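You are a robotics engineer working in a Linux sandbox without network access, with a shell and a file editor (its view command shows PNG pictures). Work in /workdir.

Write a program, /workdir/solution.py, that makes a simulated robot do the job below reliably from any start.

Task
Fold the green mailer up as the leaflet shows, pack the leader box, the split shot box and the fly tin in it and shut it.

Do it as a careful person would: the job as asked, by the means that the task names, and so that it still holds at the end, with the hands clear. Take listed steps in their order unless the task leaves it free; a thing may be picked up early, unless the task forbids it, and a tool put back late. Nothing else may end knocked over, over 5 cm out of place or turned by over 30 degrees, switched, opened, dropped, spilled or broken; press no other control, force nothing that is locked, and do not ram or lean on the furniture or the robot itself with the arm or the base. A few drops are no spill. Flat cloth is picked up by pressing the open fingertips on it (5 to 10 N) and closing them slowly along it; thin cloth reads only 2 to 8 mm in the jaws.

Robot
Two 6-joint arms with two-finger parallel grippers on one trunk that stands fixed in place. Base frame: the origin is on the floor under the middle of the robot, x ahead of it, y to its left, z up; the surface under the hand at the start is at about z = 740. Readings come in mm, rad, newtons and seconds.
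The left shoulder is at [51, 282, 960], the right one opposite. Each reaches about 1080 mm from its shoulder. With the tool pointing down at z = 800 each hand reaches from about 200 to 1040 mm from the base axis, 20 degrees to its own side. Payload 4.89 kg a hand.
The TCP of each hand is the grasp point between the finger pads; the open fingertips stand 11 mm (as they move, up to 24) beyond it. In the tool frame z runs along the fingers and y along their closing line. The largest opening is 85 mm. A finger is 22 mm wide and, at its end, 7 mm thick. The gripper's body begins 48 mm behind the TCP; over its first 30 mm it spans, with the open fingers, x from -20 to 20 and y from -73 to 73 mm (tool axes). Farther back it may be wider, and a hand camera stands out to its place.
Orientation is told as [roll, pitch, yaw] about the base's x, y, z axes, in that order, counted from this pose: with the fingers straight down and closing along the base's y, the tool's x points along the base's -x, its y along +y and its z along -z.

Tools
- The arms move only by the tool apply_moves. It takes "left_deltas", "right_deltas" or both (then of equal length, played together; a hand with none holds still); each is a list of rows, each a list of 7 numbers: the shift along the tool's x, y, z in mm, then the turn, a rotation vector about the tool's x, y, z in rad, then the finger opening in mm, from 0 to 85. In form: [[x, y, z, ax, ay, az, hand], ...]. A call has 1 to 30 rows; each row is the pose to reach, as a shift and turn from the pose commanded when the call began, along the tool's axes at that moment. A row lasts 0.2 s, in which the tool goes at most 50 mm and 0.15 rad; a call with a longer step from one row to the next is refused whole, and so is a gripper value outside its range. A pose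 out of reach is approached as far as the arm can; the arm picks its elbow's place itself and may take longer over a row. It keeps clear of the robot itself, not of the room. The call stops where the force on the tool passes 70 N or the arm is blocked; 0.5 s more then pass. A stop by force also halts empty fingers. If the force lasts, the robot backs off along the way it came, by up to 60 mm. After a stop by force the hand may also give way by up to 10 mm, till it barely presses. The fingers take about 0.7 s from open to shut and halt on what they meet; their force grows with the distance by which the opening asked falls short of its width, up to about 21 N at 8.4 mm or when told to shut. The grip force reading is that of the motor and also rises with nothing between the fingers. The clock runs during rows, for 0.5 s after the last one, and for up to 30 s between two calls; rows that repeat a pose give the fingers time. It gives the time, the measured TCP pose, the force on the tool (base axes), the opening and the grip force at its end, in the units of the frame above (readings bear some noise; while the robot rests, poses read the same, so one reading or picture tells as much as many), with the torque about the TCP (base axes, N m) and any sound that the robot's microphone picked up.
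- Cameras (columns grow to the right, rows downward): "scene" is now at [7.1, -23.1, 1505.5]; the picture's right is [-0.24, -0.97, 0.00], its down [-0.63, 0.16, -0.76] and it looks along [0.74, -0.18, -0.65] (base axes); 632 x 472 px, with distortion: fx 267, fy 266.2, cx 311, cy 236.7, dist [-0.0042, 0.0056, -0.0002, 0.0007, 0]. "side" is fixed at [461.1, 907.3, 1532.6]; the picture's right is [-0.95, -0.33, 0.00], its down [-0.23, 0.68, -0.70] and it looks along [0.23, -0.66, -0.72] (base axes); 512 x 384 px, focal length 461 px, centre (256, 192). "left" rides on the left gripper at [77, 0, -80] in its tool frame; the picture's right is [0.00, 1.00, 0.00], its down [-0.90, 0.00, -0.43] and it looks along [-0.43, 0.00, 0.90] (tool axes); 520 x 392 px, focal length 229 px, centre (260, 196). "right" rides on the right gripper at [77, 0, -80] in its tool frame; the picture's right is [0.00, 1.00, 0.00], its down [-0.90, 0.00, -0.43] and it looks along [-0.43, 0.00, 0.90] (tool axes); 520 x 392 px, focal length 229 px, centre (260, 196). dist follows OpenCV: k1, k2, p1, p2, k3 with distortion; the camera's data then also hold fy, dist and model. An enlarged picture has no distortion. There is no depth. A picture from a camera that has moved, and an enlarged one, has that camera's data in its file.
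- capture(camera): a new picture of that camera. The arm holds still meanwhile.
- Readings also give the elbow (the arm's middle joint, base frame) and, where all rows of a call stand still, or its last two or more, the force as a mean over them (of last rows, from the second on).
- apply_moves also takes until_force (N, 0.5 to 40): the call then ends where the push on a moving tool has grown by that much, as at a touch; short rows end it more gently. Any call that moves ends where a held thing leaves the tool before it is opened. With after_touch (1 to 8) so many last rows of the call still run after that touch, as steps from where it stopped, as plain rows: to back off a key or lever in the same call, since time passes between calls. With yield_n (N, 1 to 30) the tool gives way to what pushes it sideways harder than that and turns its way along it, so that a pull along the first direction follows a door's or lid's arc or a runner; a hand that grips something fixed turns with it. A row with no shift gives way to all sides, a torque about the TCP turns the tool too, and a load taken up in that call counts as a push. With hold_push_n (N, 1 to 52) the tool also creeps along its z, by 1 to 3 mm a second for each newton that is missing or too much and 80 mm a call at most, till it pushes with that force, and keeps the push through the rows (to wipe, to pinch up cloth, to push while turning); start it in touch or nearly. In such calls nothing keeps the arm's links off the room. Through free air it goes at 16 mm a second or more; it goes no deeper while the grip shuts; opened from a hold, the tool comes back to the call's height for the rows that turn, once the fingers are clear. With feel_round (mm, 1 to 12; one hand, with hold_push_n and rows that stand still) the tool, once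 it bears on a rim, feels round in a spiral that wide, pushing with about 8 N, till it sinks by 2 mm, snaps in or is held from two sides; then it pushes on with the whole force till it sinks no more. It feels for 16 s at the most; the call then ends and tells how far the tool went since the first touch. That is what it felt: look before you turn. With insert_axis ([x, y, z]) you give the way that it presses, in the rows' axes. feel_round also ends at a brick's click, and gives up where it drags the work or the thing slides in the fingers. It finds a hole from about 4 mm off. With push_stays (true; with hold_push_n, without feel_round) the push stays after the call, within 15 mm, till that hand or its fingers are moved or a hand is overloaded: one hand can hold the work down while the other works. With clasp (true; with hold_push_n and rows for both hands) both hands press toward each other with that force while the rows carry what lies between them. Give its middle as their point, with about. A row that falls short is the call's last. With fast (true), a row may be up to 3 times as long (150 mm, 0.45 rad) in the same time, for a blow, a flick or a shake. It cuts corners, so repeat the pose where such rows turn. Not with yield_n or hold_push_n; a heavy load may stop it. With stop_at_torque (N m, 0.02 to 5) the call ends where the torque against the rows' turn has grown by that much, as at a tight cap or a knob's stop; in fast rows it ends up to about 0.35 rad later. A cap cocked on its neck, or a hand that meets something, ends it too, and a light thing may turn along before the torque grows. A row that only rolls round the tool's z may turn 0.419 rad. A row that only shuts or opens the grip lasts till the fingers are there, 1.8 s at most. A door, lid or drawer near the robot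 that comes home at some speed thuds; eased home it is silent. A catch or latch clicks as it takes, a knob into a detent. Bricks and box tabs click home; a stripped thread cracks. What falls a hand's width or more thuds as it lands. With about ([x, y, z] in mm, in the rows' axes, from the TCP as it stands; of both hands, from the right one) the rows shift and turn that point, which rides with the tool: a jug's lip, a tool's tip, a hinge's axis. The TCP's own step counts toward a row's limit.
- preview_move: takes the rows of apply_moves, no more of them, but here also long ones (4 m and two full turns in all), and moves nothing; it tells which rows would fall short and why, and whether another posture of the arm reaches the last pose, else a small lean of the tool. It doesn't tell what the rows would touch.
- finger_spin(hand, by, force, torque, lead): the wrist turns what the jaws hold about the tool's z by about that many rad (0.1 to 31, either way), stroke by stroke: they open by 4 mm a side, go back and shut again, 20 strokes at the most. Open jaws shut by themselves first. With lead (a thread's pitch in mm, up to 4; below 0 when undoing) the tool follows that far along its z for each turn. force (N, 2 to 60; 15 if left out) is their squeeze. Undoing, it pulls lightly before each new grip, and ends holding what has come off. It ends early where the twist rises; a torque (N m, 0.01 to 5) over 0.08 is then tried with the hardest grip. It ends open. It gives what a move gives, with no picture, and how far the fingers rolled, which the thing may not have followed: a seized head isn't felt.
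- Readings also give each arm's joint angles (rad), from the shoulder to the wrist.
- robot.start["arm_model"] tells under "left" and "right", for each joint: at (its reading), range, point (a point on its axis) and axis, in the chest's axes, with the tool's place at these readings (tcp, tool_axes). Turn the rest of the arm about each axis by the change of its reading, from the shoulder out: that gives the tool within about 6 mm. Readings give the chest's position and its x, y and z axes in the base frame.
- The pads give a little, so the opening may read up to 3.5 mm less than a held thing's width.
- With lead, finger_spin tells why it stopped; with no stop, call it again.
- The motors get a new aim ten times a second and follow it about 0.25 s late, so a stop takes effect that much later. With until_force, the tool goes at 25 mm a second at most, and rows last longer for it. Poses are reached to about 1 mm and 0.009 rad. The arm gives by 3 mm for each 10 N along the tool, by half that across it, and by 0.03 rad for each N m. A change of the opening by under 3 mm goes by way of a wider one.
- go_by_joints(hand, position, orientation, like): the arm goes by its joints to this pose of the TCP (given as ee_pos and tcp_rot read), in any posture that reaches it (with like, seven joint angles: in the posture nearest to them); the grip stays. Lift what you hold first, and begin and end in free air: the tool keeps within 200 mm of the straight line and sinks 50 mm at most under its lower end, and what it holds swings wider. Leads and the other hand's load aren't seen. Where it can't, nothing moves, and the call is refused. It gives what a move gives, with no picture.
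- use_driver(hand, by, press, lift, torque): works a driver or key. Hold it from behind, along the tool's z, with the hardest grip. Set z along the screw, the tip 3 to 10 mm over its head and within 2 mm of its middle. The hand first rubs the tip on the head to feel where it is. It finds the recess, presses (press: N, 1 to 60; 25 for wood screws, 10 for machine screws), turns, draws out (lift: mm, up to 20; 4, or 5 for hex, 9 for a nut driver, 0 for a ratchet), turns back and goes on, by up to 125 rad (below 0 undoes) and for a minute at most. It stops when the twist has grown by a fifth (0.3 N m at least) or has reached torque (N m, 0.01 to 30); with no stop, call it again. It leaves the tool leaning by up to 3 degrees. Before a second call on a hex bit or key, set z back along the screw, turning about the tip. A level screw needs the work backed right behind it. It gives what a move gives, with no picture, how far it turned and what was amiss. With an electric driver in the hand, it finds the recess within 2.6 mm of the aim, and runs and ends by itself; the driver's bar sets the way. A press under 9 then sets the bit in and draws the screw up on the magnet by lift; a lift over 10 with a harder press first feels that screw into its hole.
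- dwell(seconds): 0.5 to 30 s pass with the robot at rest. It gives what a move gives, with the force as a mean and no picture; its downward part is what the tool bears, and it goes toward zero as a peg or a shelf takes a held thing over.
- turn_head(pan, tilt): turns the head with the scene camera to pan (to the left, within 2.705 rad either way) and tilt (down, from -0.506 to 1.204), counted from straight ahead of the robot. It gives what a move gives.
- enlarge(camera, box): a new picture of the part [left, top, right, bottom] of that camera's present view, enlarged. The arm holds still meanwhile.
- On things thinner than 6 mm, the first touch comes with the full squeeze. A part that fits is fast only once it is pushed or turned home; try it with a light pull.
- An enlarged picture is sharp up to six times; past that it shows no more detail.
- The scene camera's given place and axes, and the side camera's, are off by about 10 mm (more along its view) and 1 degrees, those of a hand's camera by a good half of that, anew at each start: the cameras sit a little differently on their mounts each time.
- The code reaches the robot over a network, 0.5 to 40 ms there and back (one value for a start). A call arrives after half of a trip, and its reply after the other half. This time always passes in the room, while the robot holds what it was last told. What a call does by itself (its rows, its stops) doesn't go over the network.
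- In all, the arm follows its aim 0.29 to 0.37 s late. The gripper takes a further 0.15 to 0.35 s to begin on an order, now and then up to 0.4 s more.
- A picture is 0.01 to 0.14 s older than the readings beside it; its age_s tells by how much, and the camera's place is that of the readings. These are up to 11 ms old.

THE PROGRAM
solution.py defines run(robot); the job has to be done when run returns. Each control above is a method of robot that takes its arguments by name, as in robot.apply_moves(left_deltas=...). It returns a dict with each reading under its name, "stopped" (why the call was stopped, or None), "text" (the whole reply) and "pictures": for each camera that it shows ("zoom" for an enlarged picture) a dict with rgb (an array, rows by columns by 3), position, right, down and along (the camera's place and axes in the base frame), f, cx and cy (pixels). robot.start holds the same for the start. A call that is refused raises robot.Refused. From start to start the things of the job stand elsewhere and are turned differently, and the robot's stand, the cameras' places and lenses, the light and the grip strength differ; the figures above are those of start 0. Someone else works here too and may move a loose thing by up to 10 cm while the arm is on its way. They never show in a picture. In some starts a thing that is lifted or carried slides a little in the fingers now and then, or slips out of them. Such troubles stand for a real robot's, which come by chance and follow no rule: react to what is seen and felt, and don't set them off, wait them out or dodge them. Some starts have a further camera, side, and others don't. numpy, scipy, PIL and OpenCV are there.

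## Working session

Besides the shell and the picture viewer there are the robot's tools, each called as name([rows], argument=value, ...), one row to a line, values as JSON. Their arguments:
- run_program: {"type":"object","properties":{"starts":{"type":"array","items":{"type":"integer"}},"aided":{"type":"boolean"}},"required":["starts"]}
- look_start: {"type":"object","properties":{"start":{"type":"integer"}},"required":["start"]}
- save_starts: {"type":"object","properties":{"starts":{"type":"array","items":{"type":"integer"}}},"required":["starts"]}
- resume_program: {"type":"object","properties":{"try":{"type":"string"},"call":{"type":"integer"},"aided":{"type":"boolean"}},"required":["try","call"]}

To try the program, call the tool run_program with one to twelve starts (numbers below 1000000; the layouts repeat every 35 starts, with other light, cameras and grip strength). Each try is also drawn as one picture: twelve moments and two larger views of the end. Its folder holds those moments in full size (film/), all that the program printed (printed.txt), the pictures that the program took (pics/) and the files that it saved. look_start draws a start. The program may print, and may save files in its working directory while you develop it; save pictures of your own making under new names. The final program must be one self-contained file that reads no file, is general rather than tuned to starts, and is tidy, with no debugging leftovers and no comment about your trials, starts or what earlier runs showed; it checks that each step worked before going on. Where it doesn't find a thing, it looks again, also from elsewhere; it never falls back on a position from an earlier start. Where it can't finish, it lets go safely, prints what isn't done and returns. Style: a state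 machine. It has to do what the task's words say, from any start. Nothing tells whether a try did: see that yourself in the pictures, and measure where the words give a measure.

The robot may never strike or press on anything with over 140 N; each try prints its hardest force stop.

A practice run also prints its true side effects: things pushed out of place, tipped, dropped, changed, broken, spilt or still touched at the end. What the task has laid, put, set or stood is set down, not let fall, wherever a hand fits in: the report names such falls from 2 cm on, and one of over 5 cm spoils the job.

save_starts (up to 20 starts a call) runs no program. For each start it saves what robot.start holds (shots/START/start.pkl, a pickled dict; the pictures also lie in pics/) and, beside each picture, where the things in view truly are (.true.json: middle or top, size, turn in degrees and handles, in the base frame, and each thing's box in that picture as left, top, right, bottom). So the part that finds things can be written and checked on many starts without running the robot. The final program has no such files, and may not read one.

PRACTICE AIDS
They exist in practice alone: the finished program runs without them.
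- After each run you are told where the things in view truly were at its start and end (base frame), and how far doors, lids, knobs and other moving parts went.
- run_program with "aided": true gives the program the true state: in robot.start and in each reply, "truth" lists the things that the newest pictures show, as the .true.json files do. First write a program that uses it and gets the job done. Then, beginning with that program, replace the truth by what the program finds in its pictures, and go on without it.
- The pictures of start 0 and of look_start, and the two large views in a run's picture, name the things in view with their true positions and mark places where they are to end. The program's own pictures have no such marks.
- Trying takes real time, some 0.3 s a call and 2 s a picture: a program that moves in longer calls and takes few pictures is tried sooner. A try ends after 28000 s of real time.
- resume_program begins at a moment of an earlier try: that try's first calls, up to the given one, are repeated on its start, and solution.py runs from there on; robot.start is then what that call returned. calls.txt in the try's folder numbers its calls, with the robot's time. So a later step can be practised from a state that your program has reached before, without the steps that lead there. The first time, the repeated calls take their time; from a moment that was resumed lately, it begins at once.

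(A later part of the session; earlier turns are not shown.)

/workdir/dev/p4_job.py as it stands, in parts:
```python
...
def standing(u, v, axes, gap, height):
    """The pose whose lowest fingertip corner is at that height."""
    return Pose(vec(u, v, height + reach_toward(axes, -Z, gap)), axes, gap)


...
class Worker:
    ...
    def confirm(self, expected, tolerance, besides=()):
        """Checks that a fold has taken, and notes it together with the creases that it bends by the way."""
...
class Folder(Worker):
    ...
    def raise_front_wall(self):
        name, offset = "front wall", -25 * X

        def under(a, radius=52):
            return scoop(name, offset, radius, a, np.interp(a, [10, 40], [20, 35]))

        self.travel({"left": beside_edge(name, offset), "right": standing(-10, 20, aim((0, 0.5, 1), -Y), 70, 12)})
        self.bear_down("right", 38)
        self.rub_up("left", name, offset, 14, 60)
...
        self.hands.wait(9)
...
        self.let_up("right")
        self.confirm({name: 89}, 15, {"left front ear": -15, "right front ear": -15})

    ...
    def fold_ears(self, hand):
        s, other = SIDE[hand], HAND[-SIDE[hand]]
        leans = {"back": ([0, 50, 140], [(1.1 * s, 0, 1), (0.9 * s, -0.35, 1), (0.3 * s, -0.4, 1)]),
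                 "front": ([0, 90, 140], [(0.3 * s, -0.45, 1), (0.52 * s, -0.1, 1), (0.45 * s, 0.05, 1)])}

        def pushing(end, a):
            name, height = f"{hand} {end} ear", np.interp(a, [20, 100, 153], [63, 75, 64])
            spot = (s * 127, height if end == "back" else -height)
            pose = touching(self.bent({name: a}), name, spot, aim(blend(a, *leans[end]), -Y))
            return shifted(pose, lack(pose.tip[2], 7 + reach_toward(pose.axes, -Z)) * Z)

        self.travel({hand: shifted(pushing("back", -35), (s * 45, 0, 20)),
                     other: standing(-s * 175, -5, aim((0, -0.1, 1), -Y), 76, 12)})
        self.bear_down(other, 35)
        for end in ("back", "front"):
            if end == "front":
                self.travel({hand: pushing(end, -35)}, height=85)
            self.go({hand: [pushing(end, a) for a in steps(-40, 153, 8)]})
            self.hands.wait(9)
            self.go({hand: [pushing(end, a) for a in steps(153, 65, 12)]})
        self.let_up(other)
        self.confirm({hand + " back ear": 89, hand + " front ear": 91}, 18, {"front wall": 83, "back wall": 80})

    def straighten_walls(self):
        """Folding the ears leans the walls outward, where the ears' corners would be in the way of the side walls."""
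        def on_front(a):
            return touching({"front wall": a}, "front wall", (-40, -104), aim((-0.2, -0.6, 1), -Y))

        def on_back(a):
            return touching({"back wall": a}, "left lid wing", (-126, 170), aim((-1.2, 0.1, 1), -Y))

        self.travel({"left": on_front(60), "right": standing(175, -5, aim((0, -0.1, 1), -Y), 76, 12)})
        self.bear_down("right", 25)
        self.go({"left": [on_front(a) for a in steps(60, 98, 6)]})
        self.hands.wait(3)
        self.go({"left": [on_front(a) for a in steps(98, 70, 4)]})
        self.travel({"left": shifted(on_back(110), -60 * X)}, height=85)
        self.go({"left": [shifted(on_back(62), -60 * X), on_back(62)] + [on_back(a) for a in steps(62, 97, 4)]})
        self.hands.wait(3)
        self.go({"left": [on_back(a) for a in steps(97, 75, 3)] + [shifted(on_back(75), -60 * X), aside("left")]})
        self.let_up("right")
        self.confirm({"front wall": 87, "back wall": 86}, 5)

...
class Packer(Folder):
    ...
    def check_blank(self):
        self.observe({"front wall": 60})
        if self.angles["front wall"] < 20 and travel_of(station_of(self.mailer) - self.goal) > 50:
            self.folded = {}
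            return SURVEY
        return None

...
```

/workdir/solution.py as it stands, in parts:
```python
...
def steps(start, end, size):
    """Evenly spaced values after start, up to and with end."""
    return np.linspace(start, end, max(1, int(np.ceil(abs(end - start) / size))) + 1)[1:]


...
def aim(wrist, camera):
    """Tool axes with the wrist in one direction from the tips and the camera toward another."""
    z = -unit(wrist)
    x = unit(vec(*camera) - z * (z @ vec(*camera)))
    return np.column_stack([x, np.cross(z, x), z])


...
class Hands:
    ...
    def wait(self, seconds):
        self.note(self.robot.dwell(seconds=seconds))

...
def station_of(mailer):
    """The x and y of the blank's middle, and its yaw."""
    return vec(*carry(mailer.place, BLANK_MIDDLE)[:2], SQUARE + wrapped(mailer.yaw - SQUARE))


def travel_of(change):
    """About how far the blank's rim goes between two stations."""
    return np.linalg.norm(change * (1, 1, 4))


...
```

run_program(starts=[20035,127,1001,79], aided=true)

```text
start 20035: the program ran to its end; ended at 599 s after 369 calls; force stops 3, the hardest at 70 N; side effects: none; picture: runs/059_start20035/film.png
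truly, at the start (base frame, mm): green mailer middle [666.0, -58.0, 741.0], turned -102.0 degrees; leader box middle [815.0, -301.0, 748.0], turned 52.0 degrees; green mailer inside top [670.0, -59.0, 743.0], turned -102.0 degrees; split shot box middle [925.0, -334.0, 748.0], turned -27.0 degrees; fly tin middle [710.0, 382.0, 749.0], turned -134.0 degrees; green mailer left front ear middle [610.0, 73.0, 741.0], turned to -0.0 degrees (shut 90.0, open 0.0); green mailer left wall top middle [699.0, 103.0, 741.0], turned to -0.0 degrees (shut 90.0, open 0.0); green mailer left outer wall middle [692.0, 69.0, 741.0], turned to -0.0 degrees (shut 90.0, open 0.0); green mailer left inner wall middle [706.0, 137.0, 741.0], turned to -0.0 degrees (shut 90.0, open 0.0); green mailer front wall middle [585.0, -42.0, 741.0], turned to 0.0 degrees (shut 90.0, open 0.0); green mailer right inner wall middle [626.0, -253.0, 741.0], turned to -0.0 degrees (shut 90.0, open 0.0); green mailer right wall top middle [633.0, -220.0, 741.0], turned to -0.0 degrees (shut 90.0, open 0.0); green mailer right front ear middle [562.0, -157.0, 741.0], turned to -0.0 degrees (shut 90.0, open 0.0); green mailer right outer wall middle [640.0, -186.0, 741.0], turned to -0.0 degrees (shut 90.0, open 0.0); green mailer left back ear middle [769.0, 41.0, 741.0], turned to 0.0 degrees (shut 90.0, open 0.0); green mailer right back ear middle [722.0, -190.0, 741.0], turned to 0.0 degrees (shut 90.0, open 0.0)
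truly, at the end (base frame, mm): green mailer middle [728.0, -2.0, 742.0], turned -93.0 degrees; leader box middle [807.0, -340.0, 748.0], turned 0.0 degrees; green mailer inside top [732.0, -2.0, 743.0], turned -93.0 degrees; split shot box middle [925.0, -334.0, 748.0], turned -27.0 degrees; fly tin middle [710.0, 382.0, 749.0], turned -134.0 degrees; green mailer back wall middle [811.0, -6.0, 742.0], turned to 0.0 degrees (shut 90.0, open 0.0); green mailer front wall middle [646.0, 3.0, 742.0], turned to -0.0 degrees (shut 90.0, open 0.0); green mailer left back ear middle [816.0, 111.0, 742.0], turned to 0.4 degrees (shut 90.0, open 0.0); green mailer left outer wall middle [735.0, 128.0, 742.0], turned to 0.2 degrees (shut 90.0, open 0.0); green mailer left front ear middle [653.0, 120.0, 742.0], turned to 0.3 degrees (shut 90.0, open 0.0); green mailer lid middle [892.0, -11.0, 742.0], turned to -0.0 degrees (shut 90.0, open 0.0); green mailer right back ear middle [803.0, -123.0, 742.0], turned to 0.6 degrees (shut 90.0, open 0.0); green mailer right outer wall middle [721.0, -132.0, 742.0], turned to 0.5 degrees (shut 90.0, open 0.0); green mailer left wall top middle [737.0, 163.0, 742.0], turned to -0.1 degrees (shut 90.0, open 0.0); green mailer right front ear middle [640.0, -115.0, 742.0], turned to 0.0 degrees (shut 90.0, open 0.0); green mailer left lid wing middle [898.0, 99.0, 742.0], turned to 0.0 degrees (shut 90.0, open 0.0)
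truly, parts that move: green mailer left front ear turns from 90 (shut) to 0 (open) degrees: -0 at the start, -0 to 0.3 on the way, 0.3 at the end; green mailer left wall top turns from 90 (shut) to 0 (open) degrees: -0 at the start, -0.1 to -0 on the way, -0.1 at the end; green mailer left outer wall turns from 90 (shut) to 0 (open) degrees: -0 at the start, -0 to 0.9 on the way, 0.2 at the end; green mailer left inner wall turns from 90 (shut) to 0 (open) degrees: -0 at the start, -0 to -0 on the way, 0 at the end; green mailer front wall turns from 90 (shut) to 0 (open) degrees: 0 at the start, 0 to 0.8 on the way, -0 at the end; green mailer right inner wall turns from 90 (shut) to 0 (open) degrees: -0 at the start, -0 to -0 on the way, -0 at the end; green mailer right wall top turns from 90 (shut) to 0 (open) degrees: -0 at the start, -0 to -0 on the way, 0 at the end; green mailer right front ear turns from 90 (shut) to 0 (open) degrees: -0 at the start, -0 to -0 on the way, 0 at the end
Could not raise the front wall: a hand was held up on its way.

start 127: the program ran to its end; ended at 500 s after 308 calls; force stops 5, the hardest at 70 N; side effects: none; picture: runs/059_start127/film.png
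truly, at the start (base frame, mm): green mailer middle [826.0, -21.0, 741.0], turned 58.0 degrees; leader box middle [650.0, -374.0, 748.0], turned 104.0 degrees; green mailer inside top [823.0, -19.0, 743.0], turned 58.0 degrees; split shot box middle [848.0, -363.0, 748.0], turned -115.0 degrees; fly tin middle [874.0, 404.0, 749.0], turned 45.0 degrees; green mailer tuck flap middle [621.0, 107.0, 741.0], turned to -0.0 degrees (shut 90.0, open 0.0); green mailer left inner wall middle [722.0, -190.0, 741.0], turned to -0.0 degrees (shut 90.0, open 0.0); green mailer lid middle [687.0, 66.0, 741.0], turned to -0.0 degrees (shut 90.0, open 0.0); green mailer left wall top middle [740.0, -161.0, 741.0], turned to -0.0 degrees (shut 90.0, open 0.0); green mailer right lid wing middle [745.0, 159.0, 741.0], turned to 0.0 degrees (shut 90.0, open 0.0); green mailer left lid wing middle [629.0, -28.0, 741.0], turned to 0.0 degrees (shut 90.0, open 0.0); green mailer left outer wall middle [758.0, -132.0, 741.0], turned to -0.0 degrees (shut 90.0, open 0.0); green mailer left back ear middle [695.0, -78.0, 741.0], turned to 0.0 degrees (shut 90.0, open 0.0); green mailer back wall middle [756.0, 23.0, 741.0], turned to -0.0 degrees (shut 90.0, open 0.0); green mailer left front ear middle [834.0, -164.0, 741.0], turned to -0.0 degrees (shut 90.0, open 0.0); green mailer right back ear middle [819.0, 122.0, 741.0], turned to 0.0 degrees (shut 90.0, open 0.0)
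truly, at the end (base frame, mm): green mailer middle [735.0, 23.0, 742.0], turned -91.0 degrees; green mailer inside top [739.0, 23.0, 743.0], turned -91.0 degrees; split shot box middle [848.0, -363.0, 748.0], turned -115.0 degrees; fly tin middle [874.0, 404.0, 749.0], turned 45.0 degrees; green mailer back wall middle [818.0, 21.0, 742.0], turned to 0.1 degrees (shut 90.0, open 0.0); green mailer front wall middle [652.0, 25.0, 742.0], turned to 0.0 degrees (shut 90.0, open 0.0); green mailer left back ear middle [819.0, 138.0, 742.0], turned to 0.9 degrees (shut 90.0, open 0.0); green mailer left outer wall middle [738.0, 153.0, 742.0], turned to 0.5 degrees (shut 90.0, open 0.0); green mailer lid middle [899.0, 19.0, 742.0], turned to -0.1 degrees (shut 90.0, open 0.0); green mailer right back ear middle [813.0, -97.0, 742.0], turned to 0.9 degrees (shut 90.0, open 0.0); green mailer left front ear middle [656.0, 142.0, 742.0], turned to 0.3 degrees (shut 90.0, open 0.0); green mailer right outer wall middle [732.0, -107.0, 742.0], turned to 0.1 degrees (shut 90.0, open 0.0); green mailer left wall top middle [739.0, 187.0, 742.0], turned to -0.1 degrees (shut 90.0, open 0.0); green mailer left lid wing middle [902.0, 129.0, 742.0], turned to 0.0 degrees (shut 90.0, open 0.0); green mailer right front ear middle [650.0, -93.0, 742.0], turned to 0.8 degrees (shut 90.0, open 0.0); green mailer right lid wing middle [896.0, -91.0, 742.0], turned to 0.4 degrees (shut 90.0, open 0.0)
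truly, parts that move: green mailer tuck flap turns from 90 (shut) to 0 (open) degrees: -0 at the start, -0 to -0 on the way, 0 at the end; green mailer left inner wall turns from 90 (shut) to 0 (open) degrees: -0 at the start, -0 to -0 on the way, 0 at the end; green mailer lid turns from 90 (shut) to 0 (open) degrees: -0 at the start, -0.2 to -0 on the way, -0.1 at the end; green mailer left wall top turns from 90 (shut) to 0 (open) degrees: -0 at the start, -0.1 to 0.1 on the way, -0.1 at the end; green mailer right lid wing turns from 90 (shut) to 0 (open) degrees: 0 at the start, 0 to 0.4 on the way, 0.4 at the end; green mailer left lid wing turns from 90 (shut) to 0 (open) degrees: 0 at the start, 0 to 0 on the way, 0 at the end; green mailer left outer wall turns from 90 (shut) to 0 (open) degrees: -0 at the start, -0 to 0.8 on the way, 0.5 at the end; green mailer left back ear turns from 90 (shut) to 0 (open) degrees: 0 at the start, 0 to 0.9 on the way, 0.9 at the end
Could not raise the front wall: a hand was held up on its way.

start 1001: the program ran to its end; ended at 699 s after 406 calls; force stops 2, the hardest at 70 N; side effects: none; picture: runs/059_start1001/film.png
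truly, at the start (base frame, mm): green mailer middle [758.0, -212.0, 741.0], turned -65.0 degrees; leader box middle [578.0, -313.0, 748.0], turned 80.0 degrees; green mailer inside top [761.0, -210.0, 743.0], turned -65.0 degrees; split shot box middle [735.0, -455.0, 748.0], turned 26.0 degrees; fly tin middle [630.0, 77.0, 749.0], turned 23.0 degrees; green mailer left inner wall middle [675.0, -31.0, 741.0], turned to -0.0 degrees (shut 90.0, open 0.0); green mailer right front ear middle [733.0, -353.0, 741.0], turned to -0.0 degrees (shut 90.0, open 0.0); green mailer left wall top middle [689.0, -62.0, 741.0], turned to -0.0 degrees (shut 90.0, open 0.0); green mailer left outer wall middle [703.0, -94.0, 741.0], turned to -0.0 degrees (shut 90.0, open 0.0); green mailer left front ear middle [635.0, -139.0, 741.0], turned to -0.0 degrees (shut 90.0, open 0.0); green mailer front wall middle [683.0, -247.0, 741.0], turned to 0.0 degrees (shut 90.0, open 0.0); green mailer right outer wall middle [812.0, -330.0, 741.0], turned to -0.0 degrees (shut 90.0, open 0.0); green mailer right wall top middle [827.0, -362.0, 741.0], turned to -0.0 degrees (shut 90.0, open 0.0); green mailer left back ear middle [783.0, -71.0, 741.0], turned to 0.0 degrees (shut 90.0, open 0.0); green mailer right inner wall middle [841.0, -393.0, 741.0], turned to -0.0 degrees (shut 90.0, open 0.0)
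truly, at the end (base frame, mm): green mailer middle [682.0, 2.0, 742.0], turned -92.0 degrees; leader box middle [612.0, -424.0, 748.0], turned 180.0 degrees; green mailer inside top [686.0, 1.0, 743.0], turned -92.0 degrees; split shot box middle [735.0, -455.0, 748.0], turned 26.0 degrees; fly tin middle [628.0, 341.0, 749.0], turned 33.0 degrees; green mailer right front ear middle [619.0, -113.0, 771.0], turned to -11.5 degrees (shut 90.0, open 0.0); green mailer left front ear middle [629.0, 121.0, 771.0], turned to -11.5 degrees (shut 90.0, open 0.0); green mailer right inner wall middle [674.0, -197.0, 742.0], turned to -0.1 degrees (shut 90.0, open 0.0); green mailer right wall top middle [675.0, -163.0, 742.0], turned to -0.0 degrees (shut 90.0, open 0.0); green mailer left inner wall middle [690.0, 200.0, 742.0], turned to -0.1 degrees (shut 90.0, open 0.0); green mailer left wall top middle [688.0, 166.0, 742.0], turned to -0.1 degrees (shut 90.0, open 0.0); green mailer right outer wall middle [676.0, -128.0, 742.0], turned to 0.1 degrees (shut 90.0, open 0.0); green mailer left outer wall middle [687.0, 131.0, 742.0], turned to 0.1 degrees (shut 90.0, open 0.0); green mailer front wall middle [628.0, 4.0, 773.0], turned to 86.9 degrees (shut 90.0, open 0.0); green mailer right back ear middle [758.0, -119.0, 742.0], turned to 0.4 degrees (shut 90.0, open 0.0); green mailer left back ear middle [768.0, 116.0, 742.0], turned to 0.3 degrees (shut 90.0, open 0.0)
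truly, parts that move: green mailer left inner wall turns from 90 (shut) to 0 (open) degrees: -0 at the start, -0.1 to -0 on the way, -0.1 at the end; green mailer right front ear turns from 90 (shut) to 0 (open) degrees: -0 at the start, -25.3 to 0.8 on the way, -11.5 at the end; green mailer left wall top turns from 90 (shut) to 0 (open) degrees: -0 at the start, -0.1 to 0.1 on the way, -0.1 at the end; green mailer left outer wall turns from 90 (shut) to 0 (open) degrees: -0 at the start, -0 to 0.4 on the way, 0.1 at the end; green mailer left front ear turns from 90 (shut) to 0 (open) degrees: -0 at the start, -25.3 to 0.2 on the way, -11.5 at the end; green mailer front wall turns from 90 (shut) to 0 (open) degrees: 0 at the start, 0 to 145.5 on the way, 86.9 at the end; green mailer right outer wall turns from 90 (shut) to 0 (open) degrees: -0 at the start, -0 to 0.6 on the way, 0.1 at the end; green mailer right wall top turns from 90 (shut) to 0 (open) degrees: -0 at the start, -0 to -0 on the way, -0 at the end

start 79: the program ran to its end; ended at 664 s after 409 calls; force stops 3, the hardest at 70 N; side effects: none; picture: runs/059_start79/film.png
truly, at the start (base frame, mm): green mailer middle [746.0, -3.0, 741.0], turned -92.0 degrees; leader box middle [547.0, -224.0, 748.0], turned 116.0 degrees; green mailer inside top [750.0, -3.0, 743.0], turned -92.0 degrees; split shot box middle [800.0, -311.0, 748.0], turned 157.0 degrees; fly tin middle [534.0, 261.0, 749.0], turned 149.0 degrees; green mailer left front ear middle [669.0, 118.0, 741.0], turned to -0.0 degrees (shut 90.0, open 0.0); green mailer right inner wall middle [739.0, -201.0, 741.0], turned to -0.0 degrees (shut 90.0, open 0.0); green mailer right front ear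 middle [661.0, -117.0, 741.0], turned to -0.0 degrees (shut 90.0, open 0.0); green mailer right wall top middle [741.0, -167.0, 741.0], turned to -0.0 degrees (shut 90.0, open 0.0); green mailer front wall middle [664.0, 0.0, 741.0], turned to 0.0 degrees (shut 90.0, open 0.0); green mailer left wall top middle [752.0, 162.0, 741.0], turned to -0.0 degrees (shut 90.0, open 0.0); green mailer left inner wall middle [753.0, 196.0, 741.0], turned to -0.0 degrees (shut 90.0, open 0.0); green mailer left outer wall middle [751.0, 127.0, 741.0], turned to -0.0 degrees (shut 90.0, open 0.0); green mailer right outer wall middle [742.0, -133.0, 741.0], turned to -0.0 degrees (shut 90.0, open 0.0); green mailer right back ear middle [824.0, -123.0, 741.0], turned to 0.0 degrees (shut 90.0, open 0.0); green mailer left back ear middle [832.0, 112.0, 741.0], turned to 0.0 degrees (shut 90.0, open 0.0)
truly, at the end (base frame, mm): green mailer middle [689.0, 24.0, 742.0], turned -94.0 degrees; leader box middle [564.0, -321.0, 748.0], turned -180.0 degrees; green mailer inside top [693.0, 24.0, 743.0], turned -94.0 degrees; split shot box middle [800.0, -311.0, 748.0], turned 157.0 degrees; fly tin middle [563.0, 360.0, 749.0], turned 139.0 degrees; green mailer left front ear middle [639.0, 144.0, 771.0], turned to -13.2 degrees (shut 90.0, open 0.0); green mailer right front ear middle [624.0, -89.0, 771.0], turned to -13.2 degrees (shut 90.0, open 0.0); green mailer left wall top middle [700.0, 188.0, 742.0], turned to -0.1 degrees (shut 90.0, open 0.0); green mailer left inner wall middle [702.0, 222.0, 742.0], turned to -0.2 degrees (shut 90.0, open 0.0); green mailer right wall top middle [679.0, -141.0, 742.0], turned to -0.2 degrees (shut 90.0, open 0.0); green mailer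 right inner wall middle [677.0, -175.0, 742.0], turned to -0.1 degrees (shut 90.0, open 0.0); green mailer left outer wall middle [697.0, 154.0, 742.0], turned to 0.2 degrees (shut 90.0, open 0.0); green mailer right outer wall middle [681.0, -106.0, 742.0], turned to 0.2 degrees (shut 90.0, open 0.0); green mailer front wall middle [637.0, 27.0, 773.0], turned to 87.6 degrees (shut 90.0, open 0.0); green mailer left back ear middle [778.0, 136.0, 742.0], turned to 1.1 degrees (shut 90.0, open 0.0); green mailer right back ear middle [764.0, -99.0, 742.0], turned to 0.7 degrees (shut 90.0, open 0.0)
truly, parts that move: green mailer left front ear turns from 90 (shut) to 0 (open) degrees: -0 at the start, -27.9 to 0.3 on the way, -13.2 at the end; green mailer right inner wall turns from 90 (shut) to 0 (open) degrees: -0 at the start, -0.1 to -0 on the way, -0.1 at the end; green mailer right front ear turns from 90 (shut) to 0 (open) degrees: -0 at the start, -27.9 to 0.6 on the way, -13.2 at the end; green mailer right wall top turns from 90 (shut) to 0 (open) degrees: -0 at the start, -0.2 to -0 on the way, -0.2 at the end; green mailer front wall turns from 90 (shut) to 0 (open) degrees: 0 at the start, 0 to 146.7 on the way, 87.6 at the end; green mailer left wall top turns from 90 (shut) to 0 (open) degrees: -0 at the start, -0.2 to -0 on the way, -0.1 at the end; green mailer left inner wall turns from 90 (shut) to 0 (open) degrees: -0 at the start, -0.2 to -0 on the way, -0.2 at the end; green mailer left outer wall turns from 90 (shut) to 0 (open) degrees: -0 at the start, -0 to 0.9 on the way, 0.2 at the end
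```

```bash
cd /workdir; grep -h "TALLY\|^held\|^SET\|CRASH\|fail\|FAIL" runs/059_*/log.txt; grep -h "^now\|^lean\|^gap30\|^shut" runs/059_start127/log.txt | head -16
```

```text
TALLY {'now': 0, 'lean.3': 2, 'gap30': 0, 'shut': 0} {'now': 13, 'lean.3': 21, 'gap30': 8, 'shut': 7}
held 145.5 -25.1
held 145.5 -25.3
held 145.5 -25.3
SET 86.9 -11.5
shut fail a hand was held up on its way
gap30 fail a hand was held up on its way
shut fail a hand was held up on its way
now fail a hand was held up on its way
gap30 fail a hand was held up on its way
shut fail a hand was held up on its way
now fail a hand was held up on its way
gap30 fail a hand was held up on its way
shut fail a hand was held up on its way
now fail a hand was held up on its way
gap30 fail a hand was held up on its way
shut fail a hand was held up on its way
TALLY {'now': 3, 'lean.3': 2, 'gap30': 0, 'shut': 0} {'now': 16, 'lean.3': 26, 'gap30': 5, 'shut': 5}
>> FAIL raise the front wall : a hand was held up on its way
TALLY {'now': 2, 'lean.3': 0, 'gap30': 1, 'shut': 0} {'now': 19, 'lean.3': 17, 'gap30': 8, 'shut': 9}
>> FAIL raise the front wall : a hand was held up on its way
TALLY {'now': 3, 'lean.3': 0, 'gap30': 0, 'shut': 0} {'now': 14, 'lean.3': 20, 'gap30': 9, 'shut': 8}
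held 146.7 -27.9
held 146.7 -27.9
held 146.7 -27.9
SET 87.6 -13.2
now 1 29 [  1. -16.   2.] [ 1.  2. 28.] 3.8
lean.3 0 30 [ -1. -16.   5.] [ 1.  4. 26.] 3.0
gap30 0 32 [ -2. -14.   4.] [ 3. -0. 32.] 1.4
shut 0 31 [ -2. -16.   5.] [ 3.  2. 30.] 1.4
now 1 27 [ -2. -18.   6.] [ 2.  4. 28.] 3.2
lean.3 0 25 [ -1. -15.   4.] [ 2.  4. 23.] 1.5
gap30 0 31 [ -2. -19.   7.] [ 2.  4. 31.] 0.0
shut 0 32 [ -0. -17.   3.] [-0.  3. 30.] 0.3
now 0 29 [ -1. -16.   6.] [ 1.  3. 26.] 1.3
lean.3 0 28 [ -2. -15.   5.] [ 2.  2. 26.] 3.6
gap30 0 30 [ -3. -16.   5.] [ 1.  5. 27.] 0.8
shut 0 31 [ -1. -17.   3.] [ 2.  3. 29.] 2.4
now 0 29 [ -1. -16.   6.] [ 1.  3. 23.] 2.2
lean.3 0 30 [ -2. -13.  -1.] [ 1.  5. 26.] 2.7
gap30 0 30 [ -2. -16.   2.] [ 1.  4. 29.] 1.7
shut 0 29 [ -0. -16.   3.] [-1.  5. 28.] 0.4
```

```bash
cd /workdir; grep -i -c "short" runs/059_start127/calls.txt; tail -5 runs/059_start127/calls.txt | cut -c1-260; grep -h "survey" runs/05[0-9]*/log.txt | grep -o "goal \[[^]]*\]" | sort | uniq -c | sort -k3 | tail -8
```

```text
0
304 494.2 s apply_moves
305 495.7 s apply_moves
306 497.3 s apply_moves
307 498.1 s apply_moves
308 499.8 s apply_moves
      4 goal [674.   0.]
      8 goal [678.   0.]
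      5 goal [694.   0.]
      3 goal [714.  10.]
     21 goal [718.   0.]
      5 goal [718.  15.]
      3 goal [718.  20.]
     11 goal [722.   0.]
```

```bash
cd /workdir && tail -5 runs/059_start127/log.txt | cut -c1-300; tail -5 runs/059_start20035/log.txt | cut -c1-300; grep -h "^now\|^lean\|^gap30\|^shut" runs/059_start127/log.txt | awk '{s+=$NF; print $1, $2, s}' | sed -n 18,32p | tr '\n' ';'; grep "saw" runs/059_start127/log.txt | head -1
```

```text
TALLY {'now': 3, 'lean.3': 2, 'gap30': 0, 'shut': 0} {'now': 16, 'lean.3': 26, 'gap30': 5, 'shut': 5}
 307 t498 L(-25,-135,62.2)g0 R(-9,24,46.1)g0 | M=(735,23,-91,0) right hand out of reach, approached as far as the arm can: row 1 (row 1: joint 3 at its en
>> FAIL raise the front wall : a hand was held up on its way
 308 t500 L(-26,-135,90.5)g0 R(-6,26,58.1)g0 |  right hand out of reach, approached as far as the arm can: row 5 (row 5: joint 3 at its en
== raise the back wall call 308
TALLY {'now': 2, 'lean.3': 0, 'gap30': 1, 'shut': 0} {'now': 19, 'lean.3': 17, 'gap30': 8, 'shut': 9}
 368 t597 L(-24,-133,100.5)g0 R(-11,16,82.1)g0 | M=(728,-2,-93,0) right hand out of reach, approached as far as the arm can: row 3 (row 3: joint 3 at its en
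>> FAIL raise the front wall : a hand was held up on its way
 369 t598 L(-25,-133,114.7)g0 R(-10,17,87.7)g0 |  right hand out of reach, approached as far as the arm can: row 4 (row 4: joint 3 at its en
== raise the back wall call 369
lean.3 1 37.5;gap30 0 38.9;shut fail 38.9;now 0 39.9;lean.3 0 42.7;gap30 fail 42.7;shut fail 42.7;now fail 42.7;lean.3 0 43.5;gap30 fail 43.5;shut fail 43.5;now fail 43.5;lean.3 1 48.5;gap30 fail 48.5;shut fail 48.5;>>  saw 0.92 [684.  20. -89.] [0.  0.8 0. ]
```

```bash
cd /workdir && python3 - <<'E'
p='dev/p4_job.py'; s=open(p).read()
def rep(a,b):
    global s
    assert s.count(a)==1,(a,s.count(a)); s=s.replace(a,b)
rep('standing(-10, 20, aim((0, 0.5, 1), -Y), 70, 12)','standing(-15, 20, aim((0, 0.5, 1), -Y), 0, 12)')
rep('''steps(8, 153, 7)]})
        self.hands.wait(9)''','''steps(8, 153, 7)]})
        self.hands.wait(20)''')
rep('self.confirm({name: 89}, 15, {"left front ear": -15, "right front ear": -15})','self.confirm({name: 87}, 12, {"left front ear": -12, "right front ear": -12})')
rep('{"front wall": 83, "back wall": 80}','{"front wall": 82, "back wall": 80}')
rep('self.confirm({"front wall": 87, "back wall": 86}, 5)','self.confirm({"front wall": 86, "back wall": 85}, 4)')
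rep('steps(60, 98, 6)','steps(60, 97, 6)'); rep('steps(98, 70, 4)','steps(97, 70, 4)')
rep('travel_of(station_of(self.mailer) - self.goal) > 50','travel_of(station_of(self.mailer) - self.goal) > 32')
open(p,'w').write(s)
E
cat dev/p[0-9]_*.py > solution.py; diff dev/final_057.py solution.py | grep '^>'; awk 'length>120' solution.py; python3 -c "import solution"; cp solution.py dev/final_060.py
```

```text
>         self.travel({"left": beside_edge(name, offset), "right": standing(-15, 20, aim((0, 0.5, 1), -Y), 0, 12)})
>         self.go({"left": [under(5, 80), under(8, 66), under(8, 55)] + [under(a) for a in steps(8, 153, 7)]})
>         self.hands.wait(20)
>         self.go({"left": [under(a) for a in steps(153, 70, 12)] + [under(60, 90)]})
>         self.confirm({name: 87}, 12, {"left front ear": -12, "right front ear": -12})
>         self.confirm({hand + " back ear": 89, hand + " front ear": 91}, 18, {"front wall": 82, "back wall": 80})
>         self.go({"left": [on_front(a) for a in steps(60, 97, 6)]})
>         self.go({"left": [on_front(a) for a in steps(97, 70, 4)]})
>         self.confirm({"front wall": 86, "back wall": 85}, 4)
>         if self.angles["front wall"] < 20 and travel_of(station_of(self.mailer) - self.goal) > 32:
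```

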